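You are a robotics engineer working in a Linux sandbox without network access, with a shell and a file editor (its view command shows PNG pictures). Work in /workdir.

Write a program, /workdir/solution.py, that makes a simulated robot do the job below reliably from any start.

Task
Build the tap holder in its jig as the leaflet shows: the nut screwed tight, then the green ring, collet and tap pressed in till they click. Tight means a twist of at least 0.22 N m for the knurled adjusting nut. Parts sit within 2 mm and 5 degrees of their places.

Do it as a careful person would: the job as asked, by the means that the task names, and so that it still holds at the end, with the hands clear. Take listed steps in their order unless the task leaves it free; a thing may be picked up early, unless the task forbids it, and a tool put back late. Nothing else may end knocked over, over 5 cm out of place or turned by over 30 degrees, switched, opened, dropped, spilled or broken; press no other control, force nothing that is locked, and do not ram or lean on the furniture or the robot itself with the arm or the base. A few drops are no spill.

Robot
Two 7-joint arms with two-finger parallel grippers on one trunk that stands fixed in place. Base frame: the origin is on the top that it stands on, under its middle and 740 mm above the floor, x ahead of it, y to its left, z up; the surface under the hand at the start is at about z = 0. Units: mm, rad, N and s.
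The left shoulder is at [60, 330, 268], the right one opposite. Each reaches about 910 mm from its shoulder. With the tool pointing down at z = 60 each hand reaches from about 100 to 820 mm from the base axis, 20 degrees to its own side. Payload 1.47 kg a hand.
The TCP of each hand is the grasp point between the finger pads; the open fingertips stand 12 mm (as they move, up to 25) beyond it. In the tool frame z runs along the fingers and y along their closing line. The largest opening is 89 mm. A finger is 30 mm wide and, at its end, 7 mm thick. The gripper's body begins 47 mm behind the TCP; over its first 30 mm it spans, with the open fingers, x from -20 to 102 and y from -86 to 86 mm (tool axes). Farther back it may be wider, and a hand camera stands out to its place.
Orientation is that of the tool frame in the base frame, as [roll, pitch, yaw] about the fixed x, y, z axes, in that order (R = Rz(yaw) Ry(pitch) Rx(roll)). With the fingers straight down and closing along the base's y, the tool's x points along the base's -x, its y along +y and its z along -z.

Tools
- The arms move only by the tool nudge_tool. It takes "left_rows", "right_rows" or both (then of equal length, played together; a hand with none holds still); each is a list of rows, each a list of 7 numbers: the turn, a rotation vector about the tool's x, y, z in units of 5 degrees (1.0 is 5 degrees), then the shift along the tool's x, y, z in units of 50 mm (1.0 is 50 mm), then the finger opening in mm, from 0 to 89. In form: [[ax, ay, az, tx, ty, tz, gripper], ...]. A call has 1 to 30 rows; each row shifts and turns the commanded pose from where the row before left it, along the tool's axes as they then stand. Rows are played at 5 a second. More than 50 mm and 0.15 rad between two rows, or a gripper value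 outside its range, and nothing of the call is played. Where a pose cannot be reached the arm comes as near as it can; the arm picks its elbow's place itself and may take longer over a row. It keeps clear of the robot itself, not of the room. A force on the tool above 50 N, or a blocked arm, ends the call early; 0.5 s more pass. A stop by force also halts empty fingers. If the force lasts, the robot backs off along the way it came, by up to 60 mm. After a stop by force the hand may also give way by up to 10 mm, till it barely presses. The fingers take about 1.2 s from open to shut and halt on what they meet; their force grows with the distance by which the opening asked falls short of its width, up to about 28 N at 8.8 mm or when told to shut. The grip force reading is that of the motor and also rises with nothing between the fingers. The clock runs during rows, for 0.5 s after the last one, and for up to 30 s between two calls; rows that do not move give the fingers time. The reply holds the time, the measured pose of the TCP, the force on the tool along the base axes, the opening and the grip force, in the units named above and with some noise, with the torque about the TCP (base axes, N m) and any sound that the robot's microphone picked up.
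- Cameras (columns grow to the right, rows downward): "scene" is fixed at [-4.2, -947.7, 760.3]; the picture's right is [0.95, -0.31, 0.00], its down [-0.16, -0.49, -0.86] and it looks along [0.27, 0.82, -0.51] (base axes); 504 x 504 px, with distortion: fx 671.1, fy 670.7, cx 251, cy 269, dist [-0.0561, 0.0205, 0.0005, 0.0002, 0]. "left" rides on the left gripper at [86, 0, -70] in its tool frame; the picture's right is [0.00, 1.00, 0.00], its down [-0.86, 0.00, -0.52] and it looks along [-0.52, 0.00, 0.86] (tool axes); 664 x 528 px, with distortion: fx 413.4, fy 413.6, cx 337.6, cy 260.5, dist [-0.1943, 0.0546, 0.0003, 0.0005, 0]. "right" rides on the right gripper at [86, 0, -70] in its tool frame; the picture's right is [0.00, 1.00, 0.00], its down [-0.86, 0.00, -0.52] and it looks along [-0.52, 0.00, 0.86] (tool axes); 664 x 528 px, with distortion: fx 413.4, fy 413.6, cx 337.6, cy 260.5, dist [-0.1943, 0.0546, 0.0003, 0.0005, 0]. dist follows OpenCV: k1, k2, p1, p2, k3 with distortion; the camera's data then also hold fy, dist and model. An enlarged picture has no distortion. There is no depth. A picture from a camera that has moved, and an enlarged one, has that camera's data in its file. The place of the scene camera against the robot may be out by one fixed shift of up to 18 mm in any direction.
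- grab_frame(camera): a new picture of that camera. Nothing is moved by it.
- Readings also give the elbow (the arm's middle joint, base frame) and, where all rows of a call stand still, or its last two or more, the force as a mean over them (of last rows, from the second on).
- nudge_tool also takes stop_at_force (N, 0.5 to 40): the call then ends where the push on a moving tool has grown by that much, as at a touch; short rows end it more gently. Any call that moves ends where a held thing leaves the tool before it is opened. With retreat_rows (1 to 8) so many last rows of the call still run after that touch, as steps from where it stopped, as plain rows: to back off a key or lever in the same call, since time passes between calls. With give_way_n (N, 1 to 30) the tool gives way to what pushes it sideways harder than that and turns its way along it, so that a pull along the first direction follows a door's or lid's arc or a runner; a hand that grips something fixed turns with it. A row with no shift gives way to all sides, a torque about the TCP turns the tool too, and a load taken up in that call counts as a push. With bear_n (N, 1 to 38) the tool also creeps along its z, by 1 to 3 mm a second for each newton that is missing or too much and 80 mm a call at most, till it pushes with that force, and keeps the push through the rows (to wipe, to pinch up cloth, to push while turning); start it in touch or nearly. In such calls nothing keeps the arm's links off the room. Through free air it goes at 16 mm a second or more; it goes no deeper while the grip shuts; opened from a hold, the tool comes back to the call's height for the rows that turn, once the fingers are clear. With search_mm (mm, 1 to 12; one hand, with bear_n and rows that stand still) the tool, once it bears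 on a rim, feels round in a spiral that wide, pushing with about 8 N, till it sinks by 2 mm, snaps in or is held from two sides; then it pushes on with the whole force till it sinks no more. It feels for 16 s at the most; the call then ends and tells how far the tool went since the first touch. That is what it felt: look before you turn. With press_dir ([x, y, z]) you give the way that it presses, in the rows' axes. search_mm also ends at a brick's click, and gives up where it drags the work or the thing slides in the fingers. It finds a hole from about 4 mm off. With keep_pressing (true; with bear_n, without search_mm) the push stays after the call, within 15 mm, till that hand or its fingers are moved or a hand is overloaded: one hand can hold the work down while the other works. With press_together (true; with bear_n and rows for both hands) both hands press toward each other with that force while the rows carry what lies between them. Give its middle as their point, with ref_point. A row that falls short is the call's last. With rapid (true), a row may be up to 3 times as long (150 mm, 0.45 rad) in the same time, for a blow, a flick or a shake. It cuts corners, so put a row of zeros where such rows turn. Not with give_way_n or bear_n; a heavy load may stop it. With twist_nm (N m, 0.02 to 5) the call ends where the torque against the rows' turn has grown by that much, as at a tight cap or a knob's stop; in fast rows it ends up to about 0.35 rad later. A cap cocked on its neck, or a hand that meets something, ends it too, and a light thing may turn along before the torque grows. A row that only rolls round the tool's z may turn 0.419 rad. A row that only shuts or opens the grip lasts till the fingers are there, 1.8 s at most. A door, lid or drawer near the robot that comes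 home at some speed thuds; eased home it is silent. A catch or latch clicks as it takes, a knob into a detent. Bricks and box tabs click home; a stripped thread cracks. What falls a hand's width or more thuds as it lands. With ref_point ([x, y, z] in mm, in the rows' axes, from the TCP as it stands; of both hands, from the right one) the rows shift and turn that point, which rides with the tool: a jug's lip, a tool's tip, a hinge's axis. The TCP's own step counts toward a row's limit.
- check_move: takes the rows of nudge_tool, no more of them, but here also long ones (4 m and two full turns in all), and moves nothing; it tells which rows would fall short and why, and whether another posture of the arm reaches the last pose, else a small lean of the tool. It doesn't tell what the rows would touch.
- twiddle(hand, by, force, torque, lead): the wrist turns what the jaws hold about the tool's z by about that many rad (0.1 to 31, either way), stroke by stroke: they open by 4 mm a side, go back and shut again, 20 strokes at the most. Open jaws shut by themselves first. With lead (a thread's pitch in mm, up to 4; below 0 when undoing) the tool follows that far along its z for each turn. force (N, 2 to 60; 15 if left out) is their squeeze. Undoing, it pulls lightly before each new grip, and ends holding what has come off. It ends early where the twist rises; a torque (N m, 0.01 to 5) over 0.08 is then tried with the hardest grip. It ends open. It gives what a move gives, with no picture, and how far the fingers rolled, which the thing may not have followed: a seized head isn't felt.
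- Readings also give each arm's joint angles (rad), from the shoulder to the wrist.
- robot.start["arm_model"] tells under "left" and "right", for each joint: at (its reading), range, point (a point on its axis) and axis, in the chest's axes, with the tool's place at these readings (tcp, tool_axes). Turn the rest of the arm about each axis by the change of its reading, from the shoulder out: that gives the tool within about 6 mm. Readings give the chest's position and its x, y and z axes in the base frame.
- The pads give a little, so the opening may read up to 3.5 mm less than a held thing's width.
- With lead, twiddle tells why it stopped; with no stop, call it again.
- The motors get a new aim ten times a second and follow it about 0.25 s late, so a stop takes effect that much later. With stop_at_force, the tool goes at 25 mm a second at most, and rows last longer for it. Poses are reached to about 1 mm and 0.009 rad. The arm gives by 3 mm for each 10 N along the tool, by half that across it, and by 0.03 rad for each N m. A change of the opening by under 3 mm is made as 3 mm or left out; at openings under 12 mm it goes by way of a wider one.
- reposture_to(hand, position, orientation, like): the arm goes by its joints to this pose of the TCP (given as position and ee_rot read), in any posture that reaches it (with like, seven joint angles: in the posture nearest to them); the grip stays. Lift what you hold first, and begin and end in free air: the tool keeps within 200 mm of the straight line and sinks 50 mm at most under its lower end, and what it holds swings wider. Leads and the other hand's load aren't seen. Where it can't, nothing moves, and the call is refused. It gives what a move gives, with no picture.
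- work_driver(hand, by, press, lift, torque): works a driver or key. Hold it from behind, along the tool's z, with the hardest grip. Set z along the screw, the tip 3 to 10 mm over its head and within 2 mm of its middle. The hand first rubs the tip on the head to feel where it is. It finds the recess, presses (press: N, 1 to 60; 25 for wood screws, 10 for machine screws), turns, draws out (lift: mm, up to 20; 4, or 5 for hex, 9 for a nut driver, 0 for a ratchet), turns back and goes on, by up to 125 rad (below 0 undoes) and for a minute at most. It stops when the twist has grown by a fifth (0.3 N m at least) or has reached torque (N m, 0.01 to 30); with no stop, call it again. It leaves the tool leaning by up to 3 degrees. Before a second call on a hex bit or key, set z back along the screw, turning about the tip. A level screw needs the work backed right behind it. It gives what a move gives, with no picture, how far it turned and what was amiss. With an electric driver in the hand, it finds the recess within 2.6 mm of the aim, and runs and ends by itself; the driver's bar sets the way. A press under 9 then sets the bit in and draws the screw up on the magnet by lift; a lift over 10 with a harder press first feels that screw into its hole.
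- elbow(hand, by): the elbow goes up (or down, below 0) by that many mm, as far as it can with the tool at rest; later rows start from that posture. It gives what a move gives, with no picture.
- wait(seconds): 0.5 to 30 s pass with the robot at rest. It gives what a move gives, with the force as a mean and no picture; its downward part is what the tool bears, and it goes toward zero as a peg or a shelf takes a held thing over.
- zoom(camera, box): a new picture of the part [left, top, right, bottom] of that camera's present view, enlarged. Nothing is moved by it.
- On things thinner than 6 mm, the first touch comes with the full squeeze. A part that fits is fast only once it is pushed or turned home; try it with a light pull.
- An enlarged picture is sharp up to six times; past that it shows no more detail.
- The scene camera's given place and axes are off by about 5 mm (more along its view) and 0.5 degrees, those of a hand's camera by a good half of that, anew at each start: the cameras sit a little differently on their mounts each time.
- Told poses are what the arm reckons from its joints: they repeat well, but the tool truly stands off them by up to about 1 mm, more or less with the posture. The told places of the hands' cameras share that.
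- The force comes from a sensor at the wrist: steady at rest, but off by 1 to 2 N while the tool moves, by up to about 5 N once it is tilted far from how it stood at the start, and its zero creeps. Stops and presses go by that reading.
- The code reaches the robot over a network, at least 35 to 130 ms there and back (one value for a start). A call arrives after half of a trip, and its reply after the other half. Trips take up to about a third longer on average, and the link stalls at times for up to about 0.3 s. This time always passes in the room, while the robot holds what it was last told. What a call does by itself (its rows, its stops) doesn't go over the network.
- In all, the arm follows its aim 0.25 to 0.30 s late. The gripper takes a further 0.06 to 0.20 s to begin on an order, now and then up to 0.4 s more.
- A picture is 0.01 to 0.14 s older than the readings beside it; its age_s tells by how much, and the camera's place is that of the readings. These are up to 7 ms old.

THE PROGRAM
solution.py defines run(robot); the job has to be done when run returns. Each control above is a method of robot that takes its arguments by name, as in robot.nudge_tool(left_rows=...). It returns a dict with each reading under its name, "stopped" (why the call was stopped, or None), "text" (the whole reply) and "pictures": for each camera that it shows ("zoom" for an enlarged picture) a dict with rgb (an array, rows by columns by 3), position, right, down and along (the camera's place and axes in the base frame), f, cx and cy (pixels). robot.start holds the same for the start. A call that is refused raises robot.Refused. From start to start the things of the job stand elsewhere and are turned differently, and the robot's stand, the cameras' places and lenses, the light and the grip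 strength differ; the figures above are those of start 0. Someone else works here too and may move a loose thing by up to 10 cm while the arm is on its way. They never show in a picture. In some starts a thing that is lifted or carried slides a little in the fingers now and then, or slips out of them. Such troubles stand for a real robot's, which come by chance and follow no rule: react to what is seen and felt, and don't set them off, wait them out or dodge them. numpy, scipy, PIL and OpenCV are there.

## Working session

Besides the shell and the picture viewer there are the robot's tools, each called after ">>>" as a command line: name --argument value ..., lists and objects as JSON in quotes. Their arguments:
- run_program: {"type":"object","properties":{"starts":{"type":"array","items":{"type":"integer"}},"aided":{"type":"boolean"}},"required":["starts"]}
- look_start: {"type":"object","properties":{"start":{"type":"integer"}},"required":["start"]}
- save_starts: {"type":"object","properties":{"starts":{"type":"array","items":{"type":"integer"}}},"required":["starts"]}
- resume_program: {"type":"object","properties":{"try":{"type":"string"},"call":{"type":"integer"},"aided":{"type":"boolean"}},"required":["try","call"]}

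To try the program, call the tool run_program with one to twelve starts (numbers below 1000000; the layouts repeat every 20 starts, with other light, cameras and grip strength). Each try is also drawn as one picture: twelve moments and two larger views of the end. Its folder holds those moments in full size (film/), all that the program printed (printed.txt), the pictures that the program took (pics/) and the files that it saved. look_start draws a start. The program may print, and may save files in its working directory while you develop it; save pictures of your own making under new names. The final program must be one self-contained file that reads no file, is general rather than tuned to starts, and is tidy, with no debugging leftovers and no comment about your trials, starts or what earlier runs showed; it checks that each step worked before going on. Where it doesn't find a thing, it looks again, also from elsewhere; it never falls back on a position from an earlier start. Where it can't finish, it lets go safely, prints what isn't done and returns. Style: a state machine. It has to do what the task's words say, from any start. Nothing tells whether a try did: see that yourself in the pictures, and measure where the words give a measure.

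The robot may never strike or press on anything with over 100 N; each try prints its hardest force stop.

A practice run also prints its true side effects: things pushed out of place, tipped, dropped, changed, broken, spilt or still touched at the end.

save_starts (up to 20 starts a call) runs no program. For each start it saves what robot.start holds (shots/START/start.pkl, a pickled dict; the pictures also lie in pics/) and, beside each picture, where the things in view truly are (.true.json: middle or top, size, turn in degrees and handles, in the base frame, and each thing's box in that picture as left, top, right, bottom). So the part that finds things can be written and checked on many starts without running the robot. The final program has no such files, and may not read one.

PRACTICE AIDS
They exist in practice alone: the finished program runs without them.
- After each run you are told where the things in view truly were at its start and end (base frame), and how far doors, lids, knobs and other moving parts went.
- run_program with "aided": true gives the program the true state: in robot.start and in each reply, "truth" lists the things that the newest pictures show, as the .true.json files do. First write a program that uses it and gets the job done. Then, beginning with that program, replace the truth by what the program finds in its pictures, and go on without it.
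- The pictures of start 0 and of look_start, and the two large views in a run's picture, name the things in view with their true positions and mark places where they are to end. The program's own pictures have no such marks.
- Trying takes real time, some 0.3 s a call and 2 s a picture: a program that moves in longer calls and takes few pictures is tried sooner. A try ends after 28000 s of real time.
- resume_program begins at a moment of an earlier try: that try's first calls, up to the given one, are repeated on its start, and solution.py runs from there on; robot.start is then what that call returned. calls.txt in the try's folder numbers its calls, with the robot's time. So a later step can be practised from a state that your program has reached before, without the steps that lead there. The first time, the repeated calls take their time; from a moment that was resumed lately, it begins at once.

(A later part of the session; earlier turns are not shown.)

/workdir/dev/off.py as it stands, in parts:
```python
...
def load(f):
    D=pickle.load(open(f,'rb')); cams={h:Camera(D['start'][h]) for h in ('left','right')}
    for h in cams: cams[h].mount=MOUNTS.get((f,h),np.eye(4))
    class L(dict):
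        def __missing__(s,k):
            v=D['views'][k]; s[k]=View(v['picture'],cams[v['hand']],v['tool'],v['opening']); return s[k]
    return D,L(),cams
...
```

View /workdir/view/a.png

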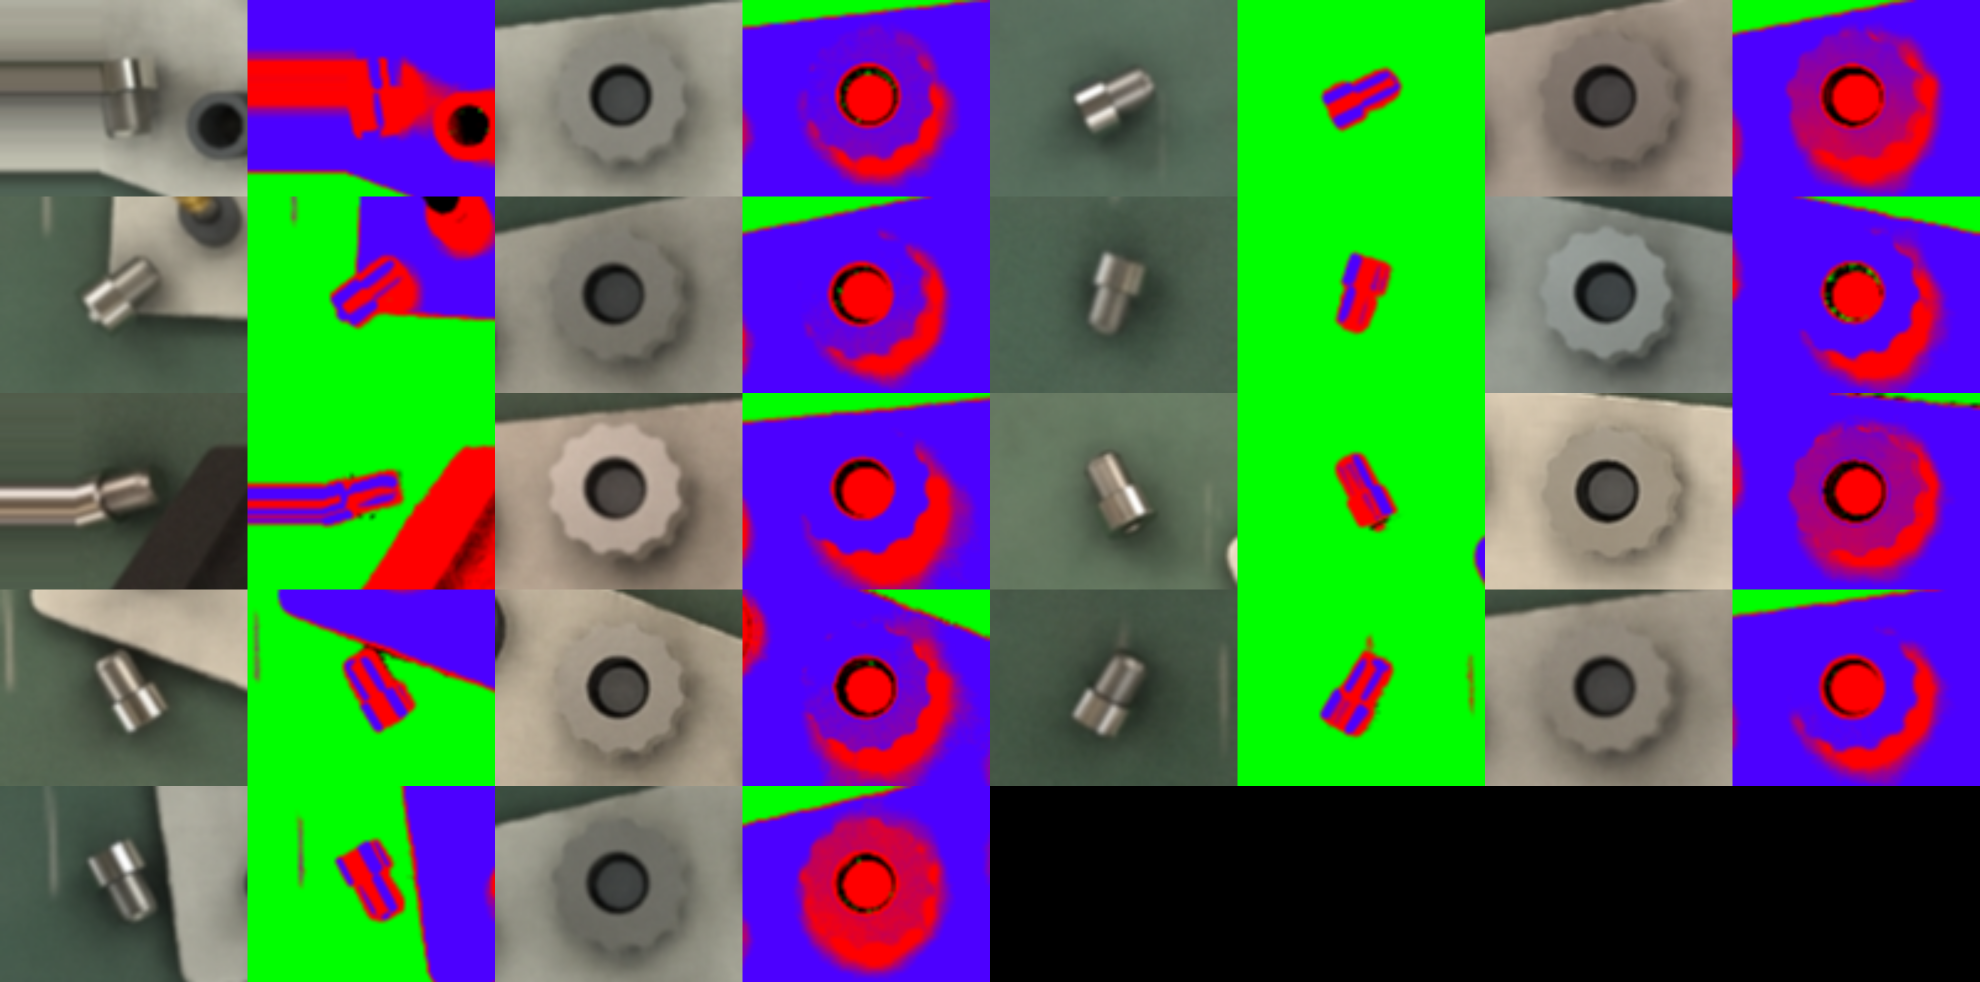

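```bash
cd /workdir && grep -rh "fall short\|falls short\|fell short" runs/*/printed.txt | cut -c1-600 | head -5; echo ---; grep -rh "twiddle\|fingers rolled\|snap" runs/01[2-4]*/printed.txt | cut -c1-700 | head -8; echo; cat dev/lib2.py; ls runs/006_start8 runs/012*; python3 - <<'E'
import json,glob
for i in range(20):
    T=[]
    for f in glob.glob(f'/workdir/shots/{i}/pics/*scene.true.json'):
        T=json.load(open(f))
    T=T if isinstance(T,list) else T.get('things',T)
    print(i,[(t['name'][:4],t.get('centre',t.get('middle'))[:2],t['yaw']) for t in T if t['name'] in('leaflet','ring board','fittings board')])
E
```

```text
{'stopped': None, 'text': "right hand would fall short: row 3, 4 (row 3: the arm would meet the robot's body; short by 0.0 mm and 0.768 rad; no clear posture reaches the last pose from here)", 'right hand would fall short': "row 3, 4 (row 3: the arm would meet the robot's body; short by 0.0 mm and 0.768 rad; no clear posture reaches the last pose from here)", 'pictures': {}}
---
TW 288.8 [349.8, -0.5, 118.0] [3.142, -0.009, -1.012] 64.4 [0.02, -0.02, 0.01] fingers rolled: 12.008 | strokes: 5 real 89.56462931632996
TW 340.7 [351.3, -0.1, 115.2] [3.124, 0.002, -0.45] 64.4 [0.01, -0.01, 0.0] fingers rolled: 12.008 | strokes: 5 real 106.1945173740387
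TW 365.4 [350.5, 0.3, 115.5] [3.141, 0.014, 1.257] 64.8 [0.01, -0.01, 0.0] fingers rolled: 1.1 | strokes: 3 | stopped: the twist at the wrist rose to the torque asked for real 52.870378494262695
TW 378.9 [350.6, 0.3, 115.6] [-3.142, 0.012, 1.143] 64.8 [0.0, 0.01, 0.01] fingers rolled: 0.017 | strokes: 2 | stopped: the twist at the wrist rose to the torque asked for real 26.50022053718567
hold 0 -> 34.6 27.8 p [351.0, 0.8, 128.4] F [-6.4, -5.1, 21.0] T [-0.11, 0.24, -0.03]  heard: snap

d=np.radians
def tipz(w): return np.interp(w,[0,12,22,35,44,55,70,89],[24.6,25.4,25.5,24.9,23.9,22.3,19,12.4])
def hold(g,h,w,n=1,**k):
    g.grip[h]=w
    r=g.call('nudge_tool',**{h+'_rows':[[0,0,0,0,0,0,w]]*n},**k)
    print('hold',w,'->',r[h+'_grip_width'],r[h+'_grasp_force'],'p',r[h+'_position'],'F',r[h+'_wrist_force'],'T',r[h+'_torque'],r['stopped'] or '',extra(r))
    return r
def extra(r):
    return ' | '.join(l for l in r['text'].split('\n') if not any(l.startswith(k) for k in ('clock','left_','right_','chest')))
def rel(g,h,dp,**k):
    p,R=g.pose(h); r=g.go(h,p+dp,**k); print('   ',extra(r),'T',r[h+'_torque']); return r
def inhand(g,h,name,P=None,half=50):
    p,R=g.pose(h); P=p if P is None else np.array(P,float)
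    c=dict(f=413.,cx=335.,cy=262.); q=R.T@(P-p)-CAMP
    z=q@CAMA; u=q[1]/z; v=q@np.array([-.8563,0,-.5165])/z; w=half*c['f']/z
    u=c['cx']+u*c['f']*.97; v=c['cy']+v*c['f']*.97
    return g.zoom(h,[max(0,u-w*1.257),max(0,v-w),min(664,u+w*1.257),min(528,v+w)],name)
def park(g,h):
    s=1 if h=='left' else -1
    p,R=g.pose(h); g.go(h,[p[0],p[1],max(p[2],300)])
    jump(g,h,[150,680*s,400],down(d(180)))
def pick(g,h,xy,ztip,w,yaw,op=None):
    op=op or w+16
    jump(g,h,[xy[0],xy[1],200],down(d(yaw)))
    g.go(h,[xy[0],xy[1],ztip+tipz(w)+30],down(d(yaw)),g=op)
    g.go(h,[xy[0],xy[1],ztip+tipz(w)],down(d(yaw)),step=10)
    hold(g,h,0)
    rel(g,h,[0,0,20],step=10)
def extra(r):
    return ' | '.join(l for l in r['text'].split('\n') if not any(l.startswith(k) for k in ('clock','left','right','chest')))
def lower(g,h,z,f=4,step=3):
    for k in range(6):
        p,R=g.pose(h)
        r=rel(g,h,[0,0,z-p[2]],step=step,stop_at_force=f)
        if not r['stopped']: return True
        r=hold(g,h,g.grip[h],2)
        if r[h+'_wrist_force'][2]>2: return False
def toolR(z,x):
    z=unit(z); x=unit(np.array(x,float)-z*(np.array(x)@z)); return np.c_[x,np.cross(z,x),z]
def press(g,h,ztop,w,name):
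    hold(g,h,w)
    g.go(h,[349.8,0,ztop+tipz(w)+8],down(d(270)))
    r=rel(g,h,[0,0,-15],step=1.5,stop_at_force=3)
    print(name,'top',g.pose(h)[0][2]-tipz(w))
    for f in (10,20,30,38):
        r=hold(g,h,w,6,bear_n=f)
        print('bear',f,'top',g.pose(h)[0][2]-tipz(w),r.get(h+'_mean force'))
        if r.get('heard'): print('HEARD',r['heard']); break
    rel(g,h,[0,0,10],step=5)
    r=rel(g,h,[0,0,-15],step=1.5,stop_at_force=3)
    print(name,'top after',g.pose(h)[0][2]-tipz(w))
    rel(g,h,[0,0,30]); hold(g,h,60)
    inhand(g,h,name+'_done',[350,0,ztop-10],half=50)
runs/006_start8:
Ljig0.pkl
Ljig0.png
Ljig1.pkl
Ljig1.png
Ljig2.pkl
Ljig2.png
Ljig3.pkl
Ljig3.png
Ljig4.pkl
Ljig4.png
Ljig5.pkl
Ljig5.png
Rjig0.pkl
Rjig0.png
Rjig1.pkl
Rjig1.png
Rjig2.pkl
Rjig2.png
Rjig3.pkl
Rjig3.png
Rjig4.pkl
Rjig4.png
Rjig5.pkl
Rjig5.png
body1.pkl
body1.png
body2.pkl
body2.png
body3.pkl
body3.png
body4.pkl
body4.png
calls.txt
drive.pkl
drive.png
drive2.pkl
drive2.png
fboard.pkl
fboard.png
film
film.png
fric.pkl
fric.png
pics
printed.txt
rboard.pkl
rboard.png
slip.pkl
slip.png
solution.py
wave.pkl
wave.png

runs/012_start8:
calls.txt
film
film.png
n_held.pkl
n_held.png
n_hover.pkl
n_hover.png
n_on.pkl
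n_on.png
n_tw0.pkl
n_tw0.png
n_tw1.pkl
n_tw1.png
n_tw2.pkl
n_tw2.png
n_tw3.pkl
n_tw3.png
pics
printed.txt
solution.py
0 [('fitt', [333.0, -153.0], -111.0), ('leaf', [596.0, 279.0], -78.0), ('ring', [265.0, 275.0], -83.0)]
1 [('leaf', [616.0, -5.0], -90.0), ('fitt', [365.0, -231.0], -89.0), ('ring', [306.0, 152.0], -79.0)]
2 [('leaf', [540.0, -76.0], -91.0), ('ring', [306.0, 151.0], -78.0)]
3 [('ring', [393.0, 299.0], -90.0), ('leaf', [635.0, 170.0], -77.0), ('fitt', [268.0, -181.0], -75.0)]
4 [('ring', [388.0, 180.0], -88.0), ('leaf', [610.0, 63.0], -84.0), ('fitt', [340.0, -215.0], -90.0)]
5 [('leaf', [494.0, 230.0], -83.0), ('ring', [227.0, 163.0], -102.0), ('fitt', [231.0, -224.0], -99.0)]
6 [('leaf', [642.0, 107.0], -99.0), ('fitt', [246.0, -201.0], -88.0), ('ring', [216.0, 147.0], -110.0)]
7 [('leaf', [633.0, 79.0], -86.0), ('fitt', [294.0, -240.0], -100.0), ('ring', [218.0, 150.0], -84.0)]
8 [('leaf', [590.0, 92.0], -92.0), ('fitt', [302.0, -208.0], -82.0), ('ring', [272.0, 185.0], -73.0)]
9 [('leaf', [573.0, 12.0], -92.0), ('fitt', [266.0, -320.0], -95.0), ('ring', [310.0, 112.0], -77.0)]
10 [('fitt', [311.0, -226.0], -102.0), ('leaf', [609.0, 174.0], -97.0), ('ring', [252.0, 188.0], -99.0)]
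11 [('ring', [352.0, 251.0], -98.0), ('fitt', [229.0, -175.0], -69.0), ('leaf', [648.0, 65.0], -81.0)]
12 [('leaf', [567.0, 67.0], -106.0), ('fitt', [478.0, -330.0], -91.0)]
13 [('leaf', [585.0, -55.0], -93.0), ('ring', [373.0, 147.0], -96.0), ('fitt', [240.0, -192.0], -63.0)]
14 [('ring', [265.0, 169.0], -111.0), ('leaf', [633.0, 16.0], -87.0), ('fitt', [266.0, -225.0], -111.0)]
15 [('fitt', [270.0, -231.0], -66.0), ('leaf', [627.0, 139.0], -91.0), ('ring', [365.0, 240.0], -78.0)]
16 [('ring', [313.0, 194.0], -82.0), ('leaf', [639.0, 90.0], -92.0), ('fitt', [222.0, -180.0], -95.0)]
17 [('ring', [357.0, 219.0], -77.0), ('leaf', [630.0, 139.0], -88.0), ('fitt', [427.0, -254.0], -94.0)]
18 [('fitt', [276.0, -210.0], -82.0), ('leaf', [628.0, 111.0], -95.0), ('ring', [303.0, 243.0], -76.0)]
19 [('leaf', [548.0, 205.0], -86.0), ('fitt', [293.0, -185.0], -86.0), ('ring', [303.0, 312.0], -78.0)]
```

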